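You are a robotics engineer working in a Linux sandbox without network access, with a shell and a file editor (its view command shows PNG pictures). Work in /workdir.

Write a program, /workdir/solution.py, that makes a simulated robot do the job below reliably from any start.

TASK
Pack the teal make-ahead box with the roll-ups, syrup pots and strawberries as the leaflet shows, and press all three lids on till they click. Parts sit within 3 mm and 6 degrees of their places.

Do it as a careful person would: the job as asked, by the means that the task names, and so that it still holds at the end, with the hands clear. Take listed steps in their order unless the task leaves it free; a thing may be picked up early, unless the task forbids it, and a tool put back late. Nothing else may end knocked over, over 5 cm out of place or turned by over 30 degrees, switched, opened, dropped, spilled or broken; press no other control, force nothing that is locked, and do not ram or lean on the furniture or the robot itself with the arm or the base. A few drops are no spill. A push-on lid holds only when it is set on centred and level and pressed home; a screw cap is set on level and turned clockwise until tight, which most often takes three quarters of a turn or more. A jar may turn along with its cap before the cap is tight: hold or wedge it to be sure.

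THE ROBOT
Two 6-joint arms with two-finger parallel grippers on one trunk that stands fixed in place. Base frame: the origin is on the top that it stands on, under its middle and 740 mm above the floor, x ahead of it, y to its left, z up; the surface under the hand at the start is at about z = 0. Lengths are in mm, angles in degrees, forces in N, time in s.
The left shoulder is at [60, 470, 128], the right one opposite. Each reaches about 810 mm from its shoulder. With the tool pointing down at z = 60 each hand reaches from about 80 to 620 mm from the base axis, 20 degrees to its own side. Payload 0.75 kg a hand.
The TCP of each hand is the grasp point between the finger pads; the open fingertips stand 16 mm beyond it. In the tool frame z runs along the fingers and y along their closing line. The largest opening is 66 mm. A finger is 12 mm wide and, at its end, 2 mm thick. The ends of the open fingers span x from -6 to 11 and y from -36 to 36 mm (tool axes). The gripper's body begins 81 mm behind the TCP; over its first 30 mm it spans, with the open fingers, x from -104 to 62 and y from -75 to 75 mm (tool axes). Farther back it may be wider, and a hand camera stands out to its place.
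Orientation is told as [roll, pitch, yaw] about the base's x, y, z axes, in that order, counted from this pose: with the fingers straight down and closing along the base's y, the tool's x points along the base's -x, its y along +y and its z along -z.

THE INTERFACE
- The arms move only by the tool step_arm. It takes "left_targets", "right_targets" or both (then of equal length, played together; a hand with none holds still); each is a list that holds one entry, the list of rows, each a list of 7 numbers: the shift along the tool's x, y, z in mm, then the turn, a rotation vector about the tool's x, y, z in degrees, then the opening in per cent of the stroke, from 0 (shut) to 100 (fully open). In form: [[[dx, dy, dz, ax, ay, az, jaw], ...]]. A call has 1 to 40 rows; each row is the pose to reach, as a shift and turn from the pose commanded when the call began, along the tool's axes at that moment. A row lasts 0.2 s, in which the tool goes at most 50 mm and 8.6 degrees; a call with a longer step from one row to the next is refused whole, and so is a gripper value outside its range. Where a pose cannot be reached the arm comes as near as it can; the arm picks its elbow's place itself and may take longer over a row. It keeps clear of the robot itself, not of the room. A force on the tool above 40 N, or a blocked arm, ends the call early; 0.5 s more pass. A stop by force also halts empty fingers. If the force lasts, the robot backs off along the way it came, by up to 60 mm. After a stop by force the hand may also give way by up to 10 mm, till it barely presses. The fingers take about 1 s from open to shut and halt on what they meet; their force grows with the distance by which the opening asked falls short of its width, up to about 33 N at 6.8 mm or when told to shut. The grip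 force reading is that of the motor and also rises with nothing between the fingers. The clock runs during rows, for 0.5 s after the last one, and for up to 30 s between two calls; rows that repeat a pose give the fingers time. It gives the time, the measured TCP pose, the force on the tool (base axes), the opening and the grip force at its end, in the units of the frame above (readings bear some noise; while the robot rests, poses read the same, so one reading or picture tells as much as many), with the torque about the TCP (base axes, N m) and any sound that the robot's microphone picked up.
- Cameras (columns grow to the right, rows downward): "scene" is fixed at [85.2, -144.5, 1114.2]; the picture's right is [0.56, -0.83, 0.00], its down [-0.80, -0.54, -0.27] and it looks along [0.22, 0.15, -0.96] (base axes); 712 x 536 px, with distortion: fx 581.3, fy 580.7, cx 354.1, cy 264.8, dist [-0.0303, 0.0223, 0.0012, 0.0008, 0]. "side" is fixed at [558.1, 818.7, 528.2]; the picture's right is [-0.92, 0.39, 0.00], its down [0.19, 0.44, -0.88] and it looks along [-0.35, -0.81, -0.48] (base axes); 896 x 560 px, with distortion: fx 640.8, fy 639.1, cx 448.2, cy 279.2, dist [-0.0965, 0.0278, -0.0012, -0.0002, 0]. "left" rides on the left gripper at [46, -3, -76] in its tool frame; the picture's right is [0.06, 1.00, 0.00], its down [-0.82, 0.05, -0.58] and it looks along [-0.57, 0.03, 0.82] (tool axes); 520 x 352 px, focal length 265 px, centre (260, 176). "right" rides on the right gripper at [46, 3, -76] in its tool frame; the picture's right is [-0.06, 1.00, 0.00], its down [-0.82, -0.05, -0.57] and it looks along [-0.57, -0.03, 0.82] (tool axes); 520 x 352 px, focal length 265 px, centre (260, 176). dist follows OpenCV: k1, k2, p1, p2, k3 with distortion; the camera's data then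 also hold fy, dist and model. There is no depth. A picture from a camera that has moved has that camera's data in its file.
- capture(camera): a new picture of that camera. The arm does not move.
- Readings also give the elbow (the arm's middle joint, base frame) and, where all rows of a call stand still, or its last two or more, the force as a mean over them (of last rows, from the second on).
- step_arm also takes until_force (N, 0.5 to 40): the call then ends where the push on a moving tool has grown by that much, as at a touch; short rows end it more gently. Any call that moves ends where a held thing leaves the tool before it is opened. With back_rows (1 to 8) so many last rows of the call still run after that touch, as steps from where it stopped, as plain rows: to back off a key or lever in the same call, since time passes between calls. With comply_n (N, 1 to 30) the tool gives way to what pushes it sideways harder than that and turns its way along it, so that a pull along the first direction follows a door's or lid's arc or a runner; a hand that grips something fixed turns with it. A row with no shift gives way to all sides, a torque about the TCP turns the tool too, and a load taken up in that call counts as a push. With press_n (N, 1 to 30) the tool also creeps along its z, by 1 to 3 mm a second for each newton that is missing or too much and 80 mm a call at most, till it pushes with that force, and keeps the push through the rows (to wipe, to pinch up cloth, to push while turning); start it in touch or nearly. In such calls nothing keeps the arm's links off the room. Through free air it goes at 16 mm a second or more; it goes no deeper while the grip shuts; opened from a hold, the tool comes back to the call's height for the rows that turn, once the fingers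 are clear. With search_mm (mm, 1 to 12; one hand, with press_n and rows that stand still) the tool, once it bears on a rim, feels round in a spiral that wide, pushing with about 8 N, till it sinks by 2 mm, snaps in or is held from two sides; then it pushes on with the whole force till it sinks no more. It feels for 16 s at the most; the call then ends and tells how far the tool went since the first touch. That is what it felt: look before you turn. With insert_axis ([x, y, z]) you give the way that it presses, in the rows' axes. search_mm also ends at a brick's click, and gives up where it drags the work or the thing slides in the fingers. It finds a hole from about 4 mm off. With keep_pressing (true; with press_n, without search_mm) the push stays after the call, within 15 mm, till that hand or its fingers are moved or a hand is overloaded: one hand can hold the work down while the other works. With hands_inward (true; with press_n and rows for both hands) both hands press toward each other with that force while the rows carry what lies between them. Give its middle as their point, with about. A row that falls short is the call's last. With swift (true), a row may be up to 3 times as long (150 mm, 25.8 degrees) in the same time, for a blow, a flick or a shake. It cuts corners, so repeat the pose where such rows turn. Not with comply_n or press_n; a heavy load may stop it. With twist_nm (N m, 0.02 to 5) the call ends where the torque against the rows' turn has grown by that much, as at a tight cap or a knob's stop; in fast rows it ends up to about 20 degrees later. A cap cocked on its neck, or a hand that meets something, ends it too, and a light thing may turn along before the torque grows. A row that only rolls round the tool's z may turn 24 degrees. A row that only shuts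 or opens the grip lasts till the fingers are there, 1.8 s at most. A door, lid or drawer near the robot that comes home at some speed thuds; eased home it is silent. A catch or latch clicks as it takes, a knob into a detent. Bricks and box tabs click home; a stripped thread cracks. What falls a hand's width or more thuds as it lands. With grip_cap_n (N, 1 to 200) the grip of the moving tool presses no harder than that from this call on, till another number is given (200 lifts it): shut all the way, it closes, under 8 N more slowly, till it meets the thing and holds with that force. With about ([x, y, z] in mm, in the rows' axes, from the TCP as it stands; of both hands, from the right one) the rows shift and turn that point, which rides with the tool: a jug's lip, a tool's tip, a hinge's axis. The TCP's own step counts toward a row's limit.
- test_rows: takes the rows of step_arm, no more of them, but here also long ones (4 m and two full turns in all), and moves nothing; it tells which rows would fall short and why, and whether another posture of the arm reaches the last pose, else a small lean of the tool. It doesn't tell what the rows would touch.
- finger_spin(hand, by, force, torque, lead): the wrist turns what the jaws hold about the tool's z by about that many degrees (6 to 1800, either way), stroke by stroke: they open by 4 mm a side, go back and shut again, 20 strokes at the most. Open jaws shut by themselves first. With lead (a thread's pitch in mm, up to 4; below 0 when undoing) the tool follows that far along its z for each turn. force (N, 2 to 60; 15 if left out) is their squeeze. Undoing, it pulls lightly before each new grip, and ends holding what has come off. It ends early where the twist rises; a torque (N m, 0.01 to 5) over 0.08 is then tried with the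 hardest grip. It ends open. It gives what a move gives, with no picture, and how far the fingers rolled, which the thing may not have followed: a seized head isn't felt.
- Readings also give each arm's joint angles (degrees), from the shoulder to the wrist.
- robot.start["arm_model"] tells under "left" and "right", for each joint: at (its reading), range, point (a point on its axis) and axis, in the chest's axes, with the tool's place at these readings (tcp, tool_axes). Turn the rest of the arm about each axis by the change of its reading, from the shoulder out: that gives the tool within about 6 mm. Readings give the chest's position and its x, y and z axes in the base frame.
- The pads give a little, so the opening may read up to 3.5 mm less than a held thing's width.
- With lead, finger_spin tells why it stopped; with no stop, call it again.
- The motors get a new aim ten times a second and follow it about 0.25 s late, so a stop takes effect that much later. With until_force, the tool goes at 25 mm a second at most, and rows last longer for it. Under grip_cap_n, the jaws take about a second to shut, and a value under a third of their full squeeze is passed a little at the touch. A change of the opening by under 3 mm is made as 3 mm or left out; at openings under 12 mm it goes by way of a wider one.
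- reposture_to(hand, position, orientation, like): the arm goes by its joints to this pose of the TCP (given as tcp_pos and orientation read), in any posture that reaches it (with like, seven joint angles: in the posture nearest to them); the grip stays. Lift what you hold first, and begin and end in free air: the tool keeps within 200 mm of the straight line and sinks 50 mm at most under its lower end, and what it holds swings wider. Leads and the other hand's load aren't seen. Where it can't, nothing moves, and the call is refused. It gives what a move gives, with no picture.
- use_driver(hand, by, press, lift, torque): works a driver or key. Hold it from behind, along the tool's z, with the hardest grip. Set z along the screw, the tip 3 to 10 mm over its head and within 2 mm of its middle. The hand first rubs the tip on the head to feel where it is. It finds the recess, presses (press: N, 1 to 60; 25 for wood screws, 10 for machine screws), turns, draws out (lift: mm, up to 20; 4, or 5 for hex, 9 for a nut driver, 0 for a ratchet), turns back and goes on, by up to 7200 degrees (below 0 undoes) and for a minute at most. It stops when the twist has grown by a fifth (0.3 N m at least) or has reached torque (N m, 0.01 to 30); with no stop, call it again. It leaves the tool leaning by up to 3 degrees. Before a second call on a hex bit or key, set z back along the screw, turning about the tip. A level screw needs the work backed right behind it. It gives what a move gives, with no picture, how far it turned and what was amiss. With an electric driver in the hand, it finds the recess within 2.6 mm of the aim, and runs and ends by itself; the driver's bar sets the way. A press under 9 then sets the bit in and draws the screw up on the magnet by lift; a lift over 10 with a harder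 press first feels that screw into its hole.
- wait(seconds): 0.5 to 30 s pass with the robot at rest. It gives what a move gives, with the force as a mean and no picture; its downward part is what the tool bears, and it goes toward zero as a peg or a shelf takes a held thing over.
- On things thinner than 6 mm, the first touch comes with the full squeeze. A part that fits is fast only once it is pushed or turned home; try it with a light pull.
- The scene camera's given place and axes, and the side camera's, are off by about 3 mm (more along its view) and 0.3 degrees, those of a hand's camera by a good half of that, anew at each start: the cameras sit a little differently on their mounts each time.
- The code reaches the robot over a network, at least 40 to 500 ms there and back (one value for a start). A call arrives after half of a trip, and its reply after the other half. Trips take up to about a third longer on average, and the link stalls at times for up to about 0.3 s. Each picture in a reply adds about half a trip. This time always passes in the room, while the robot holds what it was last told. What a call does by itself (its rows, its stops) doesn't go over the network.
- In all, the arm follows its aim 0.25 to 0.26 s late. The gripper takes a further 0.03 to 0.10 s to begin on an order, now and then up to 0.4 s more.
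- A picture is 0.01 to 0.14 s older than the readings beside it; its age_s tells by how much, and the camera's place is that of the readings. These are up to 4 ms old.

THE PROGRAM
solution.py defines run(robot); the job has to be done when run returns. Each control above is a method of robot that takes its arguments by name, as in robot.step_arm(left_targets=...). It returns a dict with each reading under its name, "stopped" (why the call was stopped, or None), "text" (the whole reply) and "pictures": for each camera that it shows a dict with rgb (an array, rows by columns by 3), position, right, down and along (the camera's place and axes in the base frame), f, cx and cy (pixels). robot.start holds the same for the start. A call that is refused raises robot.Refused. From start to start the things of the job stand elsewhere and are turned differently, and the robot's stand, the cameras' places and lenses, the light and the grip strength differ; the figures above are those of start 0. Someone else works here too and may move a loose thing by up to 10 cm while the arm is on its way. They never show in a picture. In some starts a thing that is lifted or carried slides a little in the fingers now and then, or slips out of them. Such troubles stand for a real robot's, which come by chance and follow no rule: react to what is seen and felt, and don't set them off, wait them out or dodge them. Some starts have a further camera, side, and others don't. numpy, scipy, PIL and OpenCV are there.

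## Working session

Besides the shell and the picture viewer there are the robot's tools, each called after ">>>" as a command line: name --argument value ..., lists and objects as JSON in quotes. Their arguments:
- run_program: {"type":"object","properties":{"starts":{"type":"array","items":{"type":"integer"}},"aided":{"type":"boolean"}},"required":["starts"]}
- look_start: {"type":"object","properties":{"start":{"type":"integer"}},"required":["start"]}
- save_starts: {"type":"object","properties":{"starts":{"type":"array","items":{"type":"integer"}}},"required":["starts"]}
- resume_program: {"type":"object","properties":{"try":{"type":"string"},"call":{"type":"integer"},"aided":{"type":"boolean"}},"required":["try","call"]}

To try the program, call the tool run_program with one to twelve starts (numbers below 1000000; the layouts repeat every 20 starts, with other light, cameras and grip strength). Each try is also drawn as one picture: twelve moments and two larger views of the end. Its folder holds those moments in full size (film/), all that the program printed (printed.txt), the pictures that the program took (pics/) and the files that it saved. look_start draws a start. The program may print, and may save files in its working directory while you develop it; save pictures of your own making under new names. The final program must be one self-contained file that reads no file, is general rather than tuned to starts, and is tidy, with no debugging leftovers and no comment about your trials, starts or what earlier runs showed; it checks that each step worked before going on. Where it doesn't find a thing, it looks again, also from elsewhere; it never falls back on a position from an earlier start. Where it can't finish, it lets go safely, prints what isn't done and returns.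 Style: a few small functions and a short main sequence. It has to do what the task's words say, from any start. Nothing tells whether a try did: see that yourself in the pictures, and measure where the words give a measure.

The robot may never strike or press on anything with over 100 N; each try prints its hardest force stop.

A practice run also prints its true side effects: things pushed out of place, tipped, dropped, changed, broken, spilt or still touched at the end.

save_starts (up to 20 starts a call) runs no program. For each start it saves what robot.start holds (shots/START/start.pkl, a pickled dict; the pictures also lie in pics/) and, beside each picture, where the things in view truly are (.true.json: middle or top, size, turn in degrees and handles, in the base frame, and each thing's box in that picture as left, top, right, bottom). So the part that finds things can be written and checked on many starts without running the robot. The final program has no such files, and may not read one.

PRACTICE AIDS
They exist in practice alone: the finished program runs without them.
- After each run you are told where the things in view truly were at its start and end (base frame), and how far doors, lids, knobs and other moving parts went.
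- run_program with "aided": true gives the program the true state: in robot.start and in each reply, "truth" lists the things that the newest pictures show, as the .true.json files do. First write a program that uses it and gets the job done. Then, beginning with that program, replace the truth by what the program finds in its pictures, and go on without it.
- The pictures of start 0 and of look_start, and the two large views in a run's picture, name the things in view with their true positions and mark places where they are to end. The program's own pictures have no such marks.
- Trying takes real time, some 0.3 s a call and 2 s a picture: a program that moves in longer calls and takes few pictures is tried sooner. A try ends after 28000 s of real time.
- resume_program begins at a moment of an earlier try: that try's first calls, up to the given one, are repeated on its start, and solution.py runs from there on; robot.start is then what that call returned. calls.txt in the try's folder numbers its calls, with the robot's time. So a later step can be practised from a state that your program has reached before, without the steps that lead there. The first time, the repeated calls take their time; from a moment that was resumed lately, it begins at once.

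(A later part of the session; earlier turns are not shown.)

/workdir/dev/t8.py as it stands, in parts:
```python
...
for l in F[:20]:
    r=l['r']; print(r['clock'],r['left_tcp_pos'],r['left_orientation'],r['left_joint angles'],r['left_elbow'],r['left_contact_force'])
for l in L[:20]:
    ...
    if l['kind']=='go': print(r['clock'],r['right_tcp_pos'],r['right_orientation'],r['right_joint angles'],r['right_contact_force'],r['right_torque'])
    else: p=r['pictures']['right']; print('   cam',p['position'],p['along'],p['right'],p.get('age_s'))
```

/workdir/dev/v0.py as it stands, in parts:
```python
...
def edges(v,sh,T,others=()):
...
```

```bash
cd /workdir && cat > dev/src/a_geometry.py <<'E'
"""Packs the make-ahead box as its leaflet shows and presses the three lids on.

The scene camera finds the things; the hand cameras measure them by matching
outlines of known shapes. The same pictures calibrate the arms, whose motor
readings are some degrees off. Lengths are in mm, angles in degrees.
"""
import cv2
import numpy as np
from numpy.linalg import inv, norm
from scipy import ndimage
from scipy.spatial import ConvexHull
from scipy.spatial.transform import Rotation


# ---------------------------------------------------------------- geometry

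def pose(place=(0, 0, 0), turn=(0, 0, 0)):
    """A 4 x 4 pose from a place and a rotation vector."""
    T = np.eye(4)
    T[:3, :3] = cv2.Rodrigues(np.radians(np.asarray(turn, float)))[0]
    T[:3, 3] = place
    return T


def level(x=0, y=0, z=0, yaw=0):
    return pose((x, y, z), (0, 0, yaw))


def twist(T):
    """The place and the rotation vector of a pose, as six numbers."""
    return np.r_[T[:3, 3], Rotation.from_matrix(T[:3, :3]).as_rotvec(degrees=True)]


def nudged(T, step):
    return T @ pose(step[:3], step[3:])


def heading(T):
    return np.degrees(np.arctan2(T[1, 0], T[0, 0]))


def wrap(angle, period=360):
    return (angle + period / 2) % period - period / 2


def carried(T, points):
    return np.asarray(points, float) @ T[:3, :3].T + T[:3, 3]


def block(xs, ys, zs):
    return np.array([(x, y, z) for x in xs for y in ys for z in zs], float)


def lathe(profile, sides=32):
    """The corners of a round solid from its (radius, height) profile."""
    a = np.arange(sides) * 2 * np.pi / sides
    return np.vstack([np.c_[r * np.cos(a), r * np.sin(a), np.full(sides, z)] for r, z in profile])


def rounded(x, y, radius, profile, steps=3):
    """Copies of an (outset, height) profile round a rectangle with round corners."""
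    out, z = np.array(profile, float).T
    loop = []
    for k, (sx, sy) in enumerate([(1, 1), (-1, 1), (-1, -1), (1, -1)]):
        for a in (k + np.linspace(0, 1, steps + 1)) * np.pi / 2:
            loop.append(np.c_[sx * (x - radius) + (radius + out) * np.cos(a),
                              sy * (y - radius) + (radius + out) * np.sin(a), z])
    return loop


def wall(loop):
    """The convex pieces between neighbouring profiles of a closed loop."""
    return [np.r_[a, b] for a, b in zip(loop, loop[1:] + loop[:1]) if norm(a - b) > 1e-6]


class Shape:
    """A union of convex solids, with sample points along its edges."""

    def __init__(self, solids, spacing=3.0):
        hulls = [ConvexHull(points) for points in solids]
        self.corners = [h.points[h.vertices] for h in hulls]
        self.planes = [np.unique(h.equations.round(5), axis=0) for h in hulls]
        samples = []
        for k, hull in enumerate(hulls):
            rows = self._edge_samples(hull, spacing)
            for planes in self.planes[:k] + self.planes[k + 1:]:
                rows = rows[(rows[:, :3] @ planes[:, :3].T + planes[:, 3]).max(1) > 0.02]
            samples.append(rows)
        samples = np.vstack(samples)
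        self.points, self.along, self.face_a, self.face_b = np.split(samples[:, :12], 4, axis=1)
        self.length = samples[:, 12]
        self.sharp = (self.face_a * self.face_b).sum(1) < 0.6

    @staticmethod
    def _edge_samples(hull, spacing):
        rows, normals = [], hull.equations[:, :3]
        for i, triangle in enumerate(hull.simplices):
            for corner, j in enumerate(hull.neighbors[i]):
                if j > i and normals[i] @ normals[j] < 0.9999:
                    a, b = hull.points[np.delete(triangle, corner)]
                    size = norm(b - a)
                    n = max(1, round(size / spacing))
                    rows += [[*(a + (b - a) * (m + 0.5) / n), *(b - a) / size,
                              *normals[i], *normals[j], size / n] for m in range(n)]
        return np.array(rows)

    def depth(self, T, rays, grow=0.0):
        """How deep the rays (x, y, 1) of a camera go before they meet the shape at T."""
        depth, back = np.full(len(rays), np.inf), inv(T)
        origin, ways = back[:3, 3], rays @ back[:3, :3].T
        for corners, planes in zip(self.corners, self.planes):
            seen, near = carried(T, corners), slice(None)
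            if seen[:, 2].min() > 5:
                flat = seen[:, :2] / seen[:, 2:]
                margin = (2 * abs(grow) + 0.1) / seen[:, 2].min()
                near = ((rays[:, :2] > flat.min(0) - margin) & (rays[:, :2] < flat.max(0) + margin)).all(1)
                if not near.any():
                    continue
            slope = ways[near] @ planes[:, :3].T + 1e-12
            t = -(planes[:, :3] @ origin + planes[:, 3] - grow) / slope
            enter, leave = np.where(slope < 0, t, 0).max(1), np.where(slope > 0, t, np.inf).min(1)
            depth[near] = np.minimum(depth[near], np.where(enter < leave, enter, np.inf))
        return depth
E
cat > dev/src/b_vision.py <<'E'


# ---------------------------------------------------------------- pictures

class View:
    """A picture without distortion, in colours that make the table top look the same."""

    def __init__(self, picture, balance=1.0):
        rgb = picture["rgb"]
        self.focal = picture["f"]
        self.centre = np.array([picture["cx"], picture["cy"]]) - 0.5
        if picture.get("dist") is not None:
            u, v = self.centre
            given = np.array([[self.focal, 0, u], [0, picture["fy"], v], [0, 0, 1]])
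            ideal = np.array([[self.focal, 0, u], [0, self.focal, v], [0, 0, 1]])
            rgb = cv2.undistort(rgb, given, np.array(picture["dist"], float), None, ideal)
        self.image = cv2.GaussianBlur((rgb * balance).astype(np.float32), (0, 0), 0.6)
        self.size = np.array(rgb.shape[1::-1])

    def pixels(self, points):
        return points[..., :2] / points[..., 2:] * self.focal + self.centre

    def rays(self, pixels):
        return np.c_[(pixels - self.centre) / self.focal, np.ones(len(pixels))]

    def holds(self, pixels):
        return ((pixels > 3) & (pixels < self.size - 4)).all(-1)

    def colours(self, pixels):
        return cv2.remap(self.image, pixels.astype(np.float32), None, cv2.INTER_LINEAR,
                         borderMode=cv2.BORDER_REPLICATE)


class Outline:
    """The edges of a shape that a view shows, given the shape's pose T in the camera."""

    def __init__(self, view, shape, T, covers=()):
        points, turn = carried(T, shape.points), T[:3, :3]
        front_a = (shape.face_a @ turn.T * points).sum(1) < 0
        front_b = (shape.face_b @ turn.T * points).sum(1) < 0
        drawn = np.where(shape.sharp, front_a | front_b, front_a ^ front_b)
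        i = np.flatnonzero(drawn & (points[:, 2] > 20))
        i = i[view.holds(view.pixels(points[i]))]
        for cover, place, grow in [*covers, (shape, T, -0.1)]:
            i = i[cover.depth(place, points[i] / points[i, 2:], grow) > points[i, 2] - 0.3]
        points, self.index = points[i], i
        self.pixels = view.pixels(points)
        step = view.pixels(points + 0.1 * shape.along[i] @ turn.T) - self.pixels + 1e-9
        self.tangent = step / norm(step, axis=1, keepdims=True)
        self.normal = self.tangent @ [[0, 1], [-1, 0]]
        inside = [np.isfinite(shape.depth(T, view.rays(self.pixels + s * self.normal))) for s in (1.2, -1.2)]
        self.normal[inside[0]] *= -1
        self.outer = inside[0] != inside[1]
        self.weight = np.minimum(10 * norm(step, axis=1) * shape.length[i], 6) * np.where(self.outer, 1, 0.3)
        pull = np.c_[self.normal, -(self.normal * points[:, :2]).sum(1) / points[:, 2]]
        pull = pull * view.focal / points[:, 2:] @ turn
        self.slopes = np.c_[pull, np.radians(np.cross(shape.points[i], pull))]

    def evidence(self, view, tint, reach):
        """Where edges cross each sample's normal, and how much each looks like the shape's."""
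        steps = np.arange(-2 * reach - 6, 2 * reach + 7) / 2
        line = self.pixels[:, None] + steps[:, None] * self.normal[:, None]
        strips = [view.colours(line + s * self.tangent[:, None]) for s in (-1, 0, 1)]
        colour = sum(strips) / 3
        scale = ndimage.uniform_filter1d(colour.mean(2), 9, axis=1) + 40
        change = norm(np.roll(colour, -1, 1) - np.roll(colour, 1, 1), axis=2) / scale
        sideways = norm(strips[2] - strips[0], axis=2) / scale / 2
        before, after = np.roll(change, 1, 1), np.roll(change, -1, 1)
        peak = (change > before) & (change >= after) & (abs(steps) <= reach)
        offset = steps + peak * 0.25 * (before - after) / np.minimum(before - 2 * change + after, -1e-6)
        hue = tint(colour)
        drop = np.clip(np.roll(hue, 4, 1) - np.roll(hue, -4, 1), -0.2, 0.8)
        likeness = np.where(self.outer[:, None], 0.2 + drop, 0.6)
        return offset, peak * likeness * change ** 2 / (change ** 2 + 4 * sideways ** 2 + 0.04 ** 2)


def best_guess(outline, strength, doubt, reach):
    """The step of pose, among those that the doubt allows, that lays most samples on edges."""
    random = np.random.default_rng(0)
    rows, middle = np.arange(len(strength))[:, None], strength.shape[1] // 2
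    mean, spread, firmness = np.zeros(6), doubt, inv(doubt)
    for blur in np.geomspace(max(reach / 5, 1.5), 0.8, 6):
        field = np.minimum(ndimage.gaussian_filter1d(strength, 2 * blur, axis=1) * 5 * blur, 1)
        guesses = random.multivariate_normal(mean, spread, 600, check_valid="ignore")
        columns = np.clip(np.rint(2 * outline.slopes @ guesses.T).astype(int) + middle, 0, 2 * middle)
        score = 0.1 * outline.weight @ field[rows, columns] - 0.5 * (guesses @ firmness * guesses).sum(1)
        best = guesses[np.argsort(score)[-30:]]
        mean, spread = best[-8:].mean(0), 1.5 * np.cov(best.T)
    return mean


def match(view, shape, tint, T, doubt, covers=()):
    """Lays a shape on its edges, starting from T with the covariance doubt.

    Gives the pose, the information and the pull that the edges have on it,
    and the share of the outline that they confirm; None if little is in view.
    """
    expected, firmness = T, inv(doubt)
    for stage in range(4):
        outline = Outline(view, shape, T, covers)
        if outline.weight.sum() < 25:
            return None
        J = outline.slopes
        if stage == 0:
            reach = int(np.clip(3 * np.sqrt(np.percentile((J @ doubt * J).sum(1), 80)), 3, 60))
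            T = nudged(T, best_guess(outline, outline.evidence(view, tint, reach)[1], doubt, reach))
            continue
        offset, strength = outline.evidence(view, tint, 7)
        step, so_far = np.zeros(6), twist(inv(expected) @ T)
        for width in np.geomspace(2.5 / stage, 0.7, 6):
            miss = offset - (J @ step)[:, None]
            vote = strength * np.exp(-0.5 * (miss / width) ** 2)
            total = vote.sum(1)
            weight = outline.weight * total / (total + 0.15) / (15 * width ** 2)
            information = J.T @ (J * weight[:, None])
            pull = J.T @ (weight * (vote * miss).sum(1) / (total + 1e-9))
            step += np.linalg.solve(information + firmness, pull - firmness @ (so_far + step))
        T = nudged(T, step)
    share = np.average(np.minimum(total / 0.6, 1), weights=outline.weight * outline.outer + 1e-6)
    return T, information, firmness @ twist(inv(expected) @ T), share
E
cat > dev/tool.py <<'E'
"""development helpers"""
import sys, pickle, glob, inspect, time
import numpy as np, cv2
np.set_printoptions(precision=2, suppress=True, linewidth=220)
for f in sorted(glob.glob('/workdir/dev/src/*.py')): exec(compile(open(f).read(), f, 'exec'))
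R0 = np.diag([-1., 1., -1.])
def readpose(r, side):
    T = np.eye(4); T[:3, :3] = Rotation.from_euler('xyz', r[side + '_orientation'], degrees=True).as_matrix() @ R0; T[:3, 3] = r[side + '_tcp_pos']; return T
def campose(p):
    T = np.eye(4); T[:3, :3] = Rotation.from_matrix(np.c_[p['right'], p['down'], p['along']]).as_matrix(); T[:3, 3] = p['position']; return T
def drawn(v, items, scale=3, covers=(), gamma=1):
    im = cv2.resize((255 * np.clip(v.image / 255, 0, 1) ** gamma).astype(np.uint8)[:, :, ::-1], None, fx=scale, fy=scale, interpolation=cv2.INTER_CUBIC)
    for sh, T, col in items:
        o = Outline(v, sh, T, covers)
        for p, out in zip(o.pixels, o.outer): cv2.circle(im, tuple(np.round(((p + .5) * scale - .5) * 4).astype(int)), 4 if out else 3, col if out else (255, 0, 255), -1, shift=2)
    return im
def grid(ims, cols, out='/workdir/w/s.png'):
    ims = list(ims); h = max(i.shape[0] for i in ims); w = max(i.shape[1] for i in ims)
    ims = [np.pad(i, ((0, h - i.shape[0]), (0, w - i.shape[1]), (0, 0))) for i in ims]
    while len(ims) % cols: ims.append(np.zeros_like(ims[0]))
    cv2.imwrite(out, np.vstack([np.hstack(ims[i:i + cols]) for i in range(0, len(ims), cols)]))
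def sig(*s): return np.diag(np.square(np.array(s, float)))
def corr(v, sh, tint, T, covers=(), width=1.):
    o = Outline(v, sh, T, covers)
    if len(o.index) < 3: return None
    off, st = o.evidence(v, tint, 6); vote = st * np.exp(-.5 * (off / width) ** 2); tot = vote.sum(1)
    return o, (vote * off).sum(1) / (tot + 1e-9), o.weight * tot / (tot + .15)
def sens(make, par, free, sh, spacing):
    """motion of each sample of sh per unit of each parameter (through the edge's end points)"""
    S0 = make(**par); P0 = np.vstack(S0); ab = np.zeros((len(sh.points), 3)); base = 0; rows = []; pts = []
    for s in S0:
        h = ConvexHull(s); nn = h.equations[:, :3]
        for i, tri in enumerate(h.simplices):
            for c, j in enumerate(h.neighbors[i]):
                if j > i and nn[i] @ nn[j] < .9999:
                    a, b = np.delete(tri, c); n = max(1, round(norm(s[a] - s[b]) / spacing))
                    rows += [(a + base, b + base, (m + .5) / n) for m in range(n)]
        base += len(s)
    rows = np.array(rows); a, b, t = rows[:, 0].astype(int), rows[:, 1].astype(int), rows[:, 2:]
    from scipy.spatial import cKDTree
    k = cKDTree(P0[a] * (1 - t) + P0[b] * t).query(sh.points)[1]; a, b, t = a[k], b[k], t[k]
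    D = []
    for f in free:
        d = (np.vstack(make(**{**par, f: par[f] + .01})) - P0) / .01; D.append(d[a] * (1 - t) + d[b] * t)
    return D
def defaults(f): return {k: p.default for k, p in inspect.signature(f).parameters.items()}
def bundle(obs, poses, priors, make, par, free, tint, iters=6, spacing=2., widths=None, psig=3., only_outer=False):
    """obs: (view, group, covers, extra kwargs of make); poses[group], priors[group]=(T0,cov)"""
    par = dict(par); par0 = dict(par); groups = list(poses); ng = len(free); N = ng + 6 * len(groups)
    for it in range(iters):
        width = widths[it] if widths is not None else 1.
        A = np.zeros((N, N)); b = np.zeros(N); cache = {}; rs = []; sh_ = []
        A[:ng, :ng] += np.eye(ng) / psig ** 2; b[:ng] -= np.array([par[f] - par0[f] for f in free]) / psig ** 2
        for g in groups:
            k = ng + 6 * groups.index(g); F = inv(priors[g][1]); A[k:k + 6, k:k + 6] += F; b[k:k + 6] -= F @ twist(inv(priors[g][0]) @ poses[g])
        for v, g, covers, kw in obs:
            key = tuple(kw.items())
            if key not in cache:
                sh = Shape(make(**{**par, **kw}), spacing); cache[key] = sh, sens(make, {**par, **kw}, free, sh, spacing)
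            sh, D = cache[key]; c = corr(v, sh, tint, poses[g], covers, width)
            if c is None: continue
            o, r, w = c
            if only_outer: w = w * o.outer
            J = np.zeros((len(r), N)); k = ng + 6 * groups.index(g); J[:, k:k + 6] = o.slopes
            for m, d in enumerate(D): J[:, m] = (o.slopes[:, :3] * d[o.index]).sum(1)
            rs.append(np.sqrt((w * r * r).sum() / (w.sum() + 1e-9))); sh_.append(w.sum() / o.weight.sum()); w = w / (15 * width ** 2)
            A += J.T @ (J * w[:, None]); b += J.T @ (w * r)
        d = np.linalg.solve(A, b) * 1.3
        for f, dd in zip(free, d): par[f] += dd
        for k, g in enumerate(groups): poses[g] = nudged(poses[g], d[ng + 6 * k:ng + 6 * k + 6])
    sd = np.sqrt(np.diag(inv(A)))[:ng]
    print(', '.join(f'{f}={par[f]:.2f}({s:.2f})' for f, s in zip(free, sd)), '| rms %.3f share %.2f' % (np.mean(rs), np.mean(sh_)))
    return par
E
cat > dev/f1.py <<'E'
exec(open('dev/tool.py').read())
def dark(c): return np.clip((110-c.max(-1))/50,0,1)
MOUNT={'left':pose((46.39,-2.54,-75.6),(-28.087,-26.462,83.622)),'right':pose((46.5,2.6,-75.45),(-26.872,-28.548,90.208))}
def fingers(w=66,xa=6,ya=0,za=16,xb=-6,yb=0,zb=16,xc=20,yc=28,xd=-22,yd=2):
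    one=np.array([(xa,ya,za),(xb,yb,zb),(xc,yc,-45),(xd,yd,-62),(xc+4,2,-62),(xd+12,20,-62)])+(0,w/2,0)
    return [one,one*(1,-1,1)]
# rough corners by triangulation of hand-read pixels
def tri(side,obs):
    A=[];b=[]
    for (u,v),w,s in obs:
        T=MOUNT[side]; d=T[:3,:3]@[(u-259.5)/264.9,(v-175.5)/264.9,1]; o=T[:3,3].copy(); d[1]*=s;o[1]*=s;o[1]-=w/2; d/=norm(d); M=np.eye(3)-np.outer(d,d); A.append(M);b.append(M@o)
    return np.linalg.solve(sum(A),sum(b))
f=lambda x,y,ox=0,oy=0:((x-ox)/1.9-.3,(y-oy)/1.9-.3)
print('A',tri('right',[(f(312,227),66,-1),(f(658,205),66,1),(f(1384,222,988),33,-1),(f(1558,210,988),33,1)]),tri('left',[(f(325,888,0,669),66,-1),(f(667,907,0,669),66,1),(f(1400,893,988,669),33,-1),(f(1571,903,988,669),33,1)]))
print('B',tri('right',[(f(326,270),66,-1),(f(651,251),66,1),(f(1393,268,988),33,-1),(f(1556,256,988),33,1)]),tri('left',[(f(332,934,0,669),66,-1),(f(655,950,0,669),66,1),(f(1402,937,988,669),33,-1),(f(1564,946,988,669),33,1)]))
print('hole tip',tri('right',[(f(280,305),66,-1),(f(692,280),66,1),(f(1364,298,988),33,-1),(f(1582,287,988),33,1)]))
print('dip',tri('right',[(f(30,353),66,-1),(f(905,308),66,1),(f(1210,345,988),33,-1),(f(1700,318,988),33,1)]))
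print('hole corner',tri('right',[(f(65,458),66,-1),(f(900,419),66,1),(f(1220,449,988),33,-1),(f(1703,429,988),33,1)]))
print('base corner',tri('right',[(f(1028,552,988),33,-1),(f(1868,520,988),33,1)]))
E
python dev/f1.py
```

```text
A [12.91 -1.94  8.43] [ 8.31 -0.63 13.05]
B [ 3.84 -1.98  8.98] [-1.01 -0.65 13.07]
hole tip [ 6.98 -0.23 -7.83]
dip [ 24.37   1.87 -43.33]
hole corner [ 14.58   3.51 -45.42]
base corner [ 30.35  -1.42 -64.89]
```

```bash
cd /workdir && cat > dev/f1.py <<'E'
exec(open('dev/tool.py').read())
def dark(c): return np.clip((110-c.max(-1))/50,0,1)
MOUNT={'left':pose((46.39,-2.54,-75.6),(-28.087,-26.462,83.622)),'right':pose((46.5,2.6,-75.45),(-26.872,-28.548,90.208))}
def fingers(w=66,xa=9.5,ya=0,za=16,xb=-.5,yb=0,zb=16,xc=20,yc=22,xd=-18,yd=2):
    one=np.array([(xa,ya,za),(xb,yb,zb),(xc,yc,-30),(xd,yd,-62),(xc+3,4,-62),(xd+12,20,-62)])+(0,w/2,0)
    return [one,one*(1,-1,1)]
L=[l for l in pickle.load(open('runs/006_start12/log.pkl','rb')) if l['tag']=='fing']
obs=[];poses={};pri={}
for l in L:
    w=l['last'][l['side']+'_opening']
    if w>20: obs.append((View(l['r']['pictures'][l['side']]),l['side'],(),dict(w=w))); print(w,end=' ')
for s in MOUNT: poses[s]=inv(MOUNT[s]); pri[s]=(poses[s].copy(),sig(2,2,2,.3,.3,.3))
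par=defaults(fingers)
if len(sys.argv)>1:
    grid([drawn(v,[(Shape(fingers(**kw)),poses[g],(0,0,255))],1.9,gamma=.5) for v,g,_,kw in obs[:3:2]+obs[6:9:2]],2); sys.exit()
E
python dev/f1.py 1
```

```text
66.0 50.0 33.0 26.0 66.0 66.0 50.0 33.0 26.0 66.0 
```

View /workdir/w/s.png

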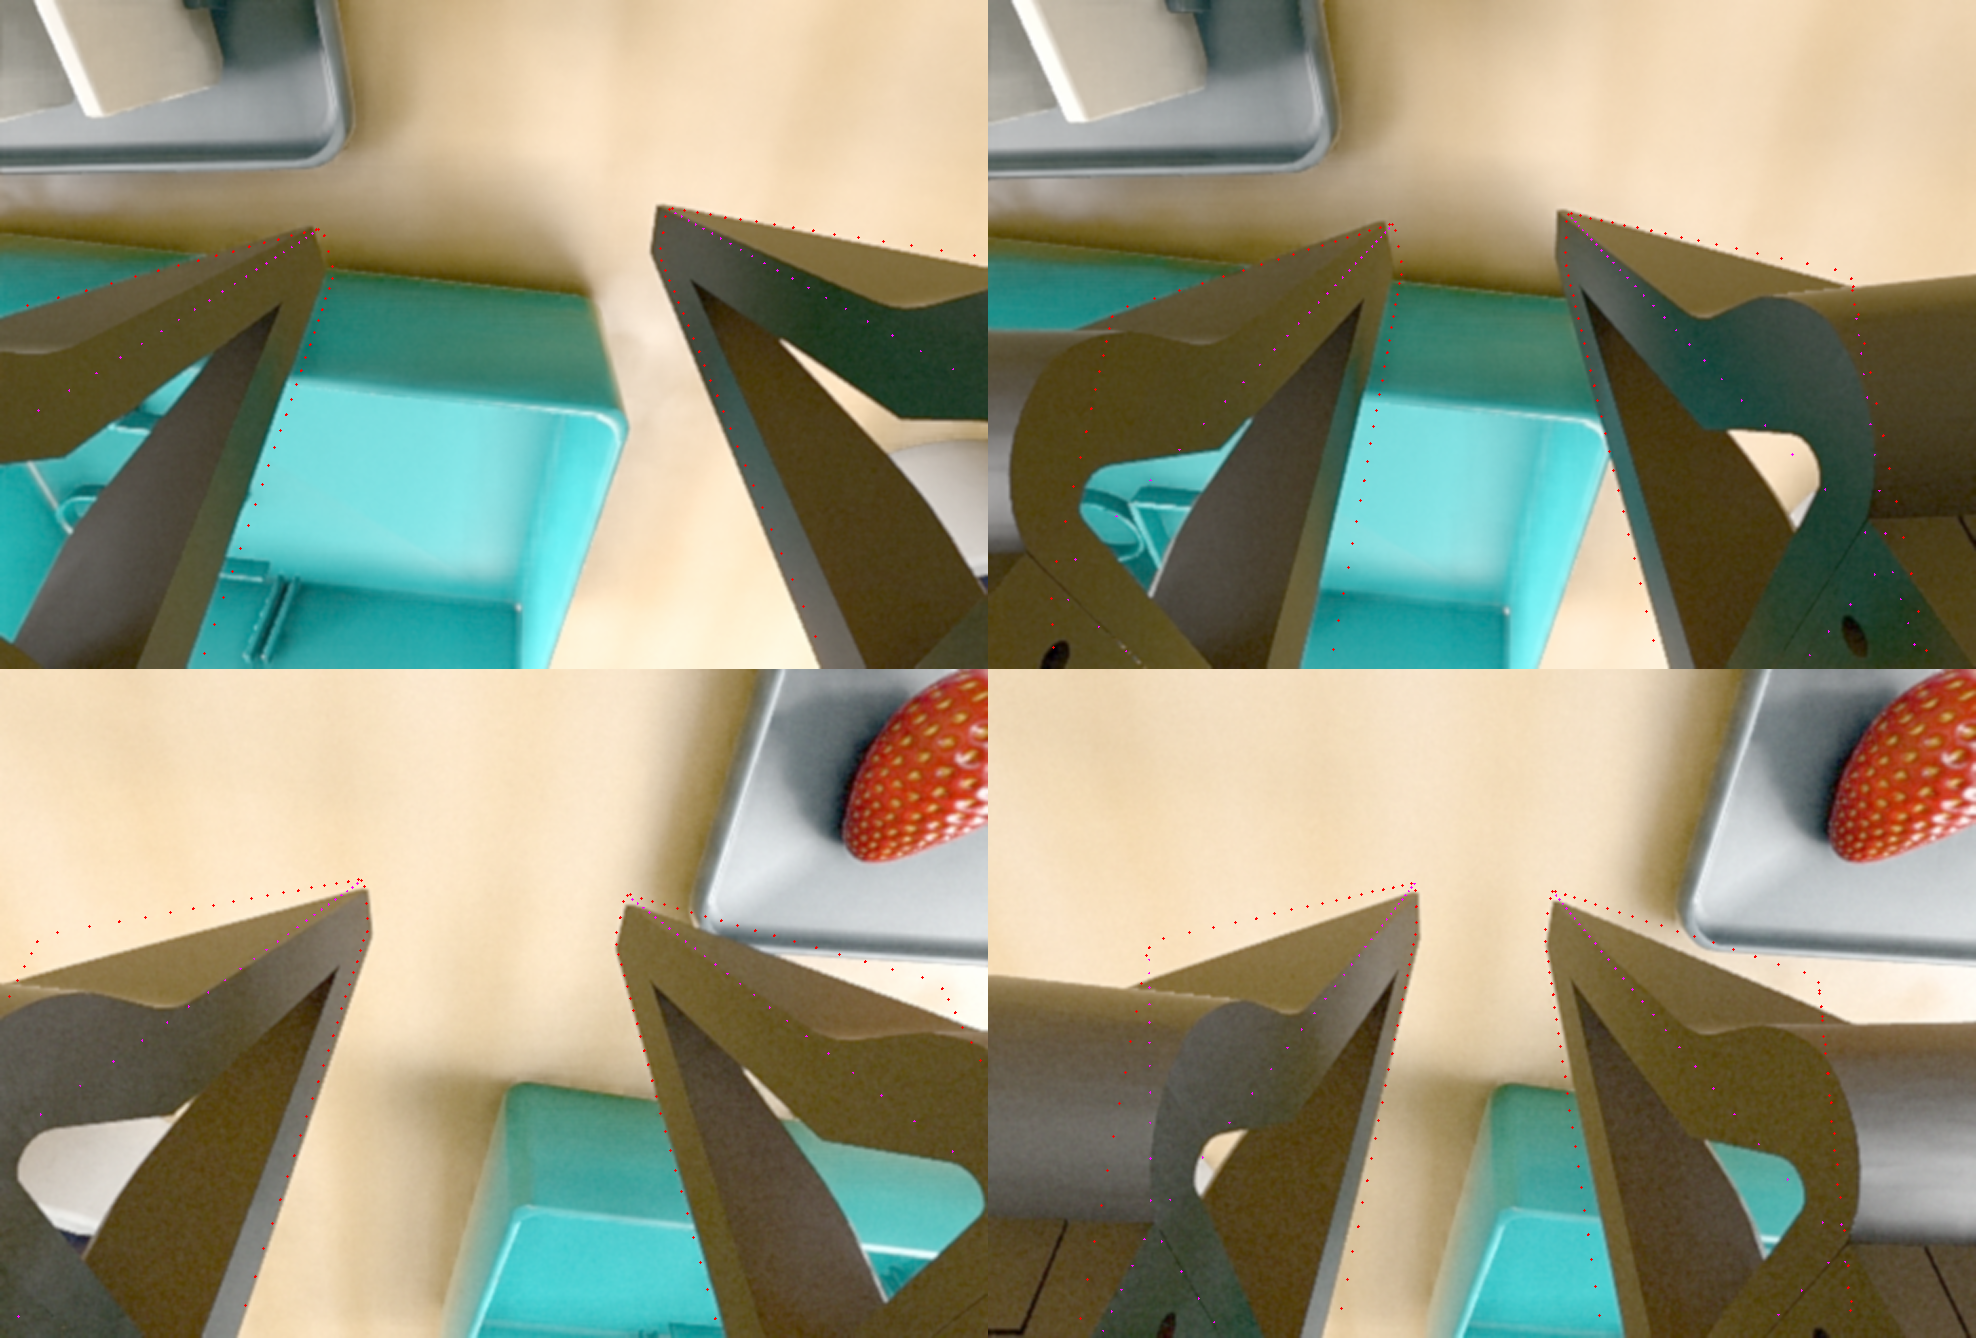

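```bash
cd /workdir && sed -i 's/o.evidence(v, tint, 6); vote/o.evidence(v, tint, int(max(6, 3 * width))); vote/' dev/tool.py && cat > dev/f1.py <<'E'
exec(open('dev/tool.py').read())
def dark(c): return np.clip((110-c.max(-1))/50,0,1)
MOUNT={'left':pose((46.39,-2.54,-75.6),(-28.087,-26.462,83.622)),'right':pose((46.5,2.6,-75.45),(-26.872,-28.548,90.208))}
def fingers(w=66,xa=9.5,ya=0,za=16,xb=-.5,yb=0,zb=16,xc=21,yc=32,xd=-16,yd=4):
    one=np.array([(xa,ya,za),(xb,yb,zb),(xc,yc,-40),(xd,yd,-62),(30,6,-62),(xd+14,60,-62),(24,60,-62)])+(0,w/2,0)
    return [one,one*(1,-1,1)]
def fingers(w=66,xa=9.5,ya=0,za=16,xb=-.5,yb=0,zb=16,xc=21,yc=32,xd=-16,yd=4):
    one=np.array([(xa,ya,za),(xb,yb,zb),(xc,yc,-45),(xd,yd,-62),(xc+8,yd+4,-62),(xd+14,yc+4,-62),(xc+3,yc+8,-62)])+(0,w/2,0)
    return [one,one*(1,-1,1)]
L=[l for l in pickle.load(open('runs/006_start12/log.pkl','rb')) if l['tag']=='fing']
obs=[];poses={};pri={}
for l in L:
    w=l['last'][l['side']+'_opening']
    if w>20: obs.append((View(l['r']['pictures'][l['side']]),l['side'],(),dict(w=w)))
for s in MOUNT: poses[s]=inv(MOUNT[s]); pri[s]=(poses[s].copy(),sig(2,2,2,.3,.3,.3))
par=defaults(fingers); free='xa ya za xb yb zb xc yc xd yd'.split()
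par=bundle(obs,poses,pri,fingers,par,free,dark,12,widths=np.geomspace(10,1,12),only_outer=True,psig=8)
par=bundle(obs,poses,pri,fingers,par,free,dark,6,widths=[.8]*6,only_outer=True,psig=8)
for s in MOUNT: print(s,twist(inv(poses[s])@inv(MOUNT[s])), twist(poses[s]@MOUNT[s]))
sh=Shape(fingers(**par),2); D=[]
for k in range(20):
    st=pickle.load(open(f'shots/{k}/start.pkl','rb'))
    for s in MOUNT:
        v=View(st['pictures'][s]); T0=inv(MOUNT[s]); C=sig(2,2,2,.4,.4,.4); T,H,_,share=match(v,sh,dark,T0,C)
        obs.append((v,(k,s),(),{})); poses[k,s]=T; pri[k,s]=(T0,C); D.append(np.r_[twist(T@MOUNT[s]),share])
par=bundle(obs,poses,pri,fingers,par,free,dark,12,widths=[.8]*12,only_outer=True,psig=8)
D=np.array([twist(poses[k,s]@MOUNT[s]) for k in range(20) for s in MOUNT]); print(D.mean(0),D.std(0)); print(D[24:26],[twist(poses[s]@MOUNT[s]) for s in MOUNT])
grid([drawn(v,[(Shape(fingers(**{**par,**kw})),poses[g],(0,0,255))],1.9,gamma=.5) for v,g,_,kw in obs[:3:2]+obs[7:9]],2)
E
time python dev/f1.py
```

```text
xa=9.03(1.40), ya=0.32(0.28), za=16.51(1.67), xb=-0.72(1.38), yb=-0.12(0.16), zb=15.17(1.50), xc=21.00(1.41), yc=27.97(1.07), xd=-29.53(1.53), yd=7.98(0.26) | rms 0.242 share 0.70
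xa=8.40(1.37), ya=0.52(0.22), za=15.94(1.54), xb=-0.95(1.36), yb=-0.18(0.13), zb=13.72(1.37), xc=20.68(1.39), yc=25.78(0.56), xd=-29.95(1.51), yd=7.96(0.22) | rms 0.269 share 0.70
left [ 1.32 -0.8  -1.89 -0.37  0.2  -0.21] [ 1.38 -0.23  2.33 -0.17 -0.43 -0.05]
right [-1.26  1.84 -2.22  0.08  0.35  0.25] [-2.25 -2.73  1.15 -0.34  0.23 -0.15]
xa=5.48(0.43), ya=2.87(0.25), za=24.17(0.78), xb=-1.47(0.36), yb=0.03(0.11), zb=16.44(0.47), xc=22.38(0.33), yc=21.01(0.19), xd=-29.79(0.44), yd=7.78(0.15) | rms 0.289 share 0.78
[ 0.13 -0.1   0.07 -0.05 -0.01  0.02] [1.33 0.83 2.36 0.24 0.26 0.24]
[[ 1.3   0.56  1.07 -0.2  -0.3   0.19]
 [-2.63 -0.93 -0.56  0.12  0.36 -0.4 ]] [array([ 1.38,  0.21,  1.09, -0.43, -0.4 ,  0.01]), array([-1.99, -2.17, -0.06, -0.47,  0.07, -0.09])]
real	0m4.853s
user	0m7.946s
sys	0m0.182s
```

View /workdir/w/s.png

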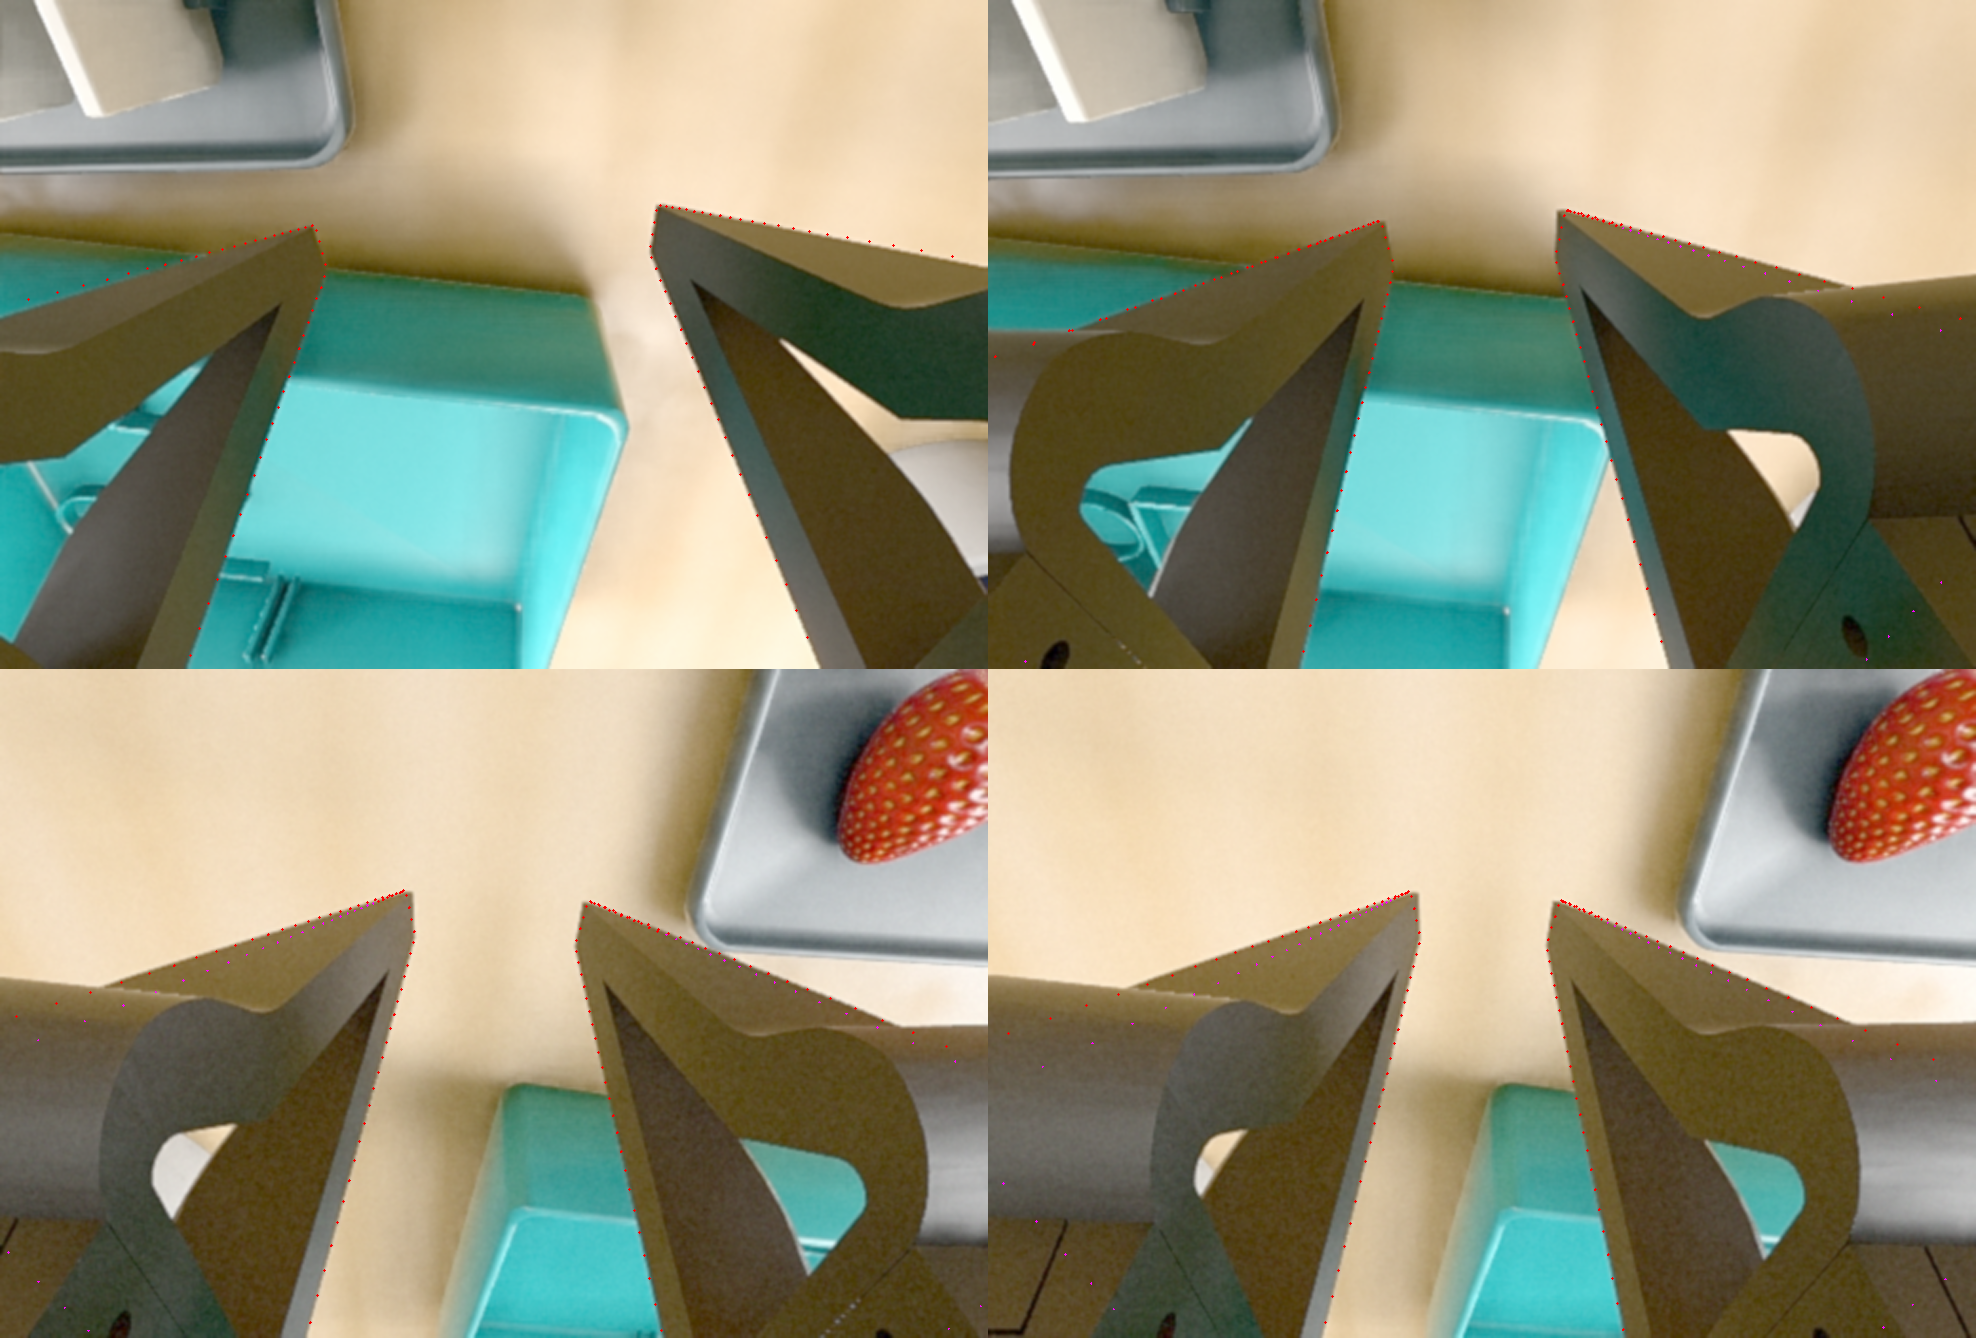

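```bash
cd /workdir && python - <<'E'
s=open('dev/f1.py').read()
a=s.index('def fingers'); b=s.index('L=[l for')
s=s[:a]+'''def fingers(w=66,xa=9,ya=0.3,za=16,xb=-.7,yb=0,zb=16,xc=24,yc=33,xd=-29.8,yd=7.9):
    one=np.array([(xa,ya,za),(xb,yb,zb),(xc,yc,-60),(xd,yd,-62)])+(0,w/2,0)
    return [one,one*(1,-1,1)]
'''+s[b:]
open('dev/f1.py','w').write(s)
E
python dev/f1.py
```

```text
xa=8.73(1.40), ya=0.20(0.29), za=16.92(1.71), xb=-1.17(1.38), yb=-0.10(0.16), zb=15.93(1.52), xc=23.31(1.45), yc=36.55(1.54), xd=-30.04(1.53), yd=8.02(0.26) | rms 0.188 share 0.78
xa=8.73(1.38), ya=0.17(0.23), za=16.87(1.59), xb=-1.20(1.36), yb=-0.10(0.13), zb=16.01(1.47), xc=23.07(1.43), yc=37.31(1.36), xd=-30.13(1.50), yd=8.04(0.23) | rms 0.186 share 0.78
left [ 1.29 -0.78  0.22 -0.37 -0.11 -0.17] [ 1.32  1.42  0.61  0.13 -0.4  -0.07]
right [-1.27  1.82 -0.23  0.07  0.11  0.21] [-2.18 -1.24 -0.48 -0.11  0.19 -0.13]
xa=8.29(0.39), ya=0.40(0.20), za=17.46(0.66), xb=-1.30(0.36), yb=-0.12(0.11), zb=16.05(0.46), xc=23.51(0.42), yc=35.88(0.98), xd=-30.18(0.45), yd=8.02(0.15) | rms 0.193 share 0.80
[ 0.11  0.01  0.01 -0.    0.    0.01] [1.17 1.22 2.21 0.1  0.18 0.11]
[[ 1.09  1.17  0.77  0.08 -0.23 -0.01]
 [-2.31 -1.3  -0.37 -0.04  0.23 -0.18]] [array([ 1.34,  1.43,  0.53,  0.21, -0.4 , -0.05]), array([-2.18, -1.14, -0.6 ,  0.02,  0.18, -0.14])]
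```

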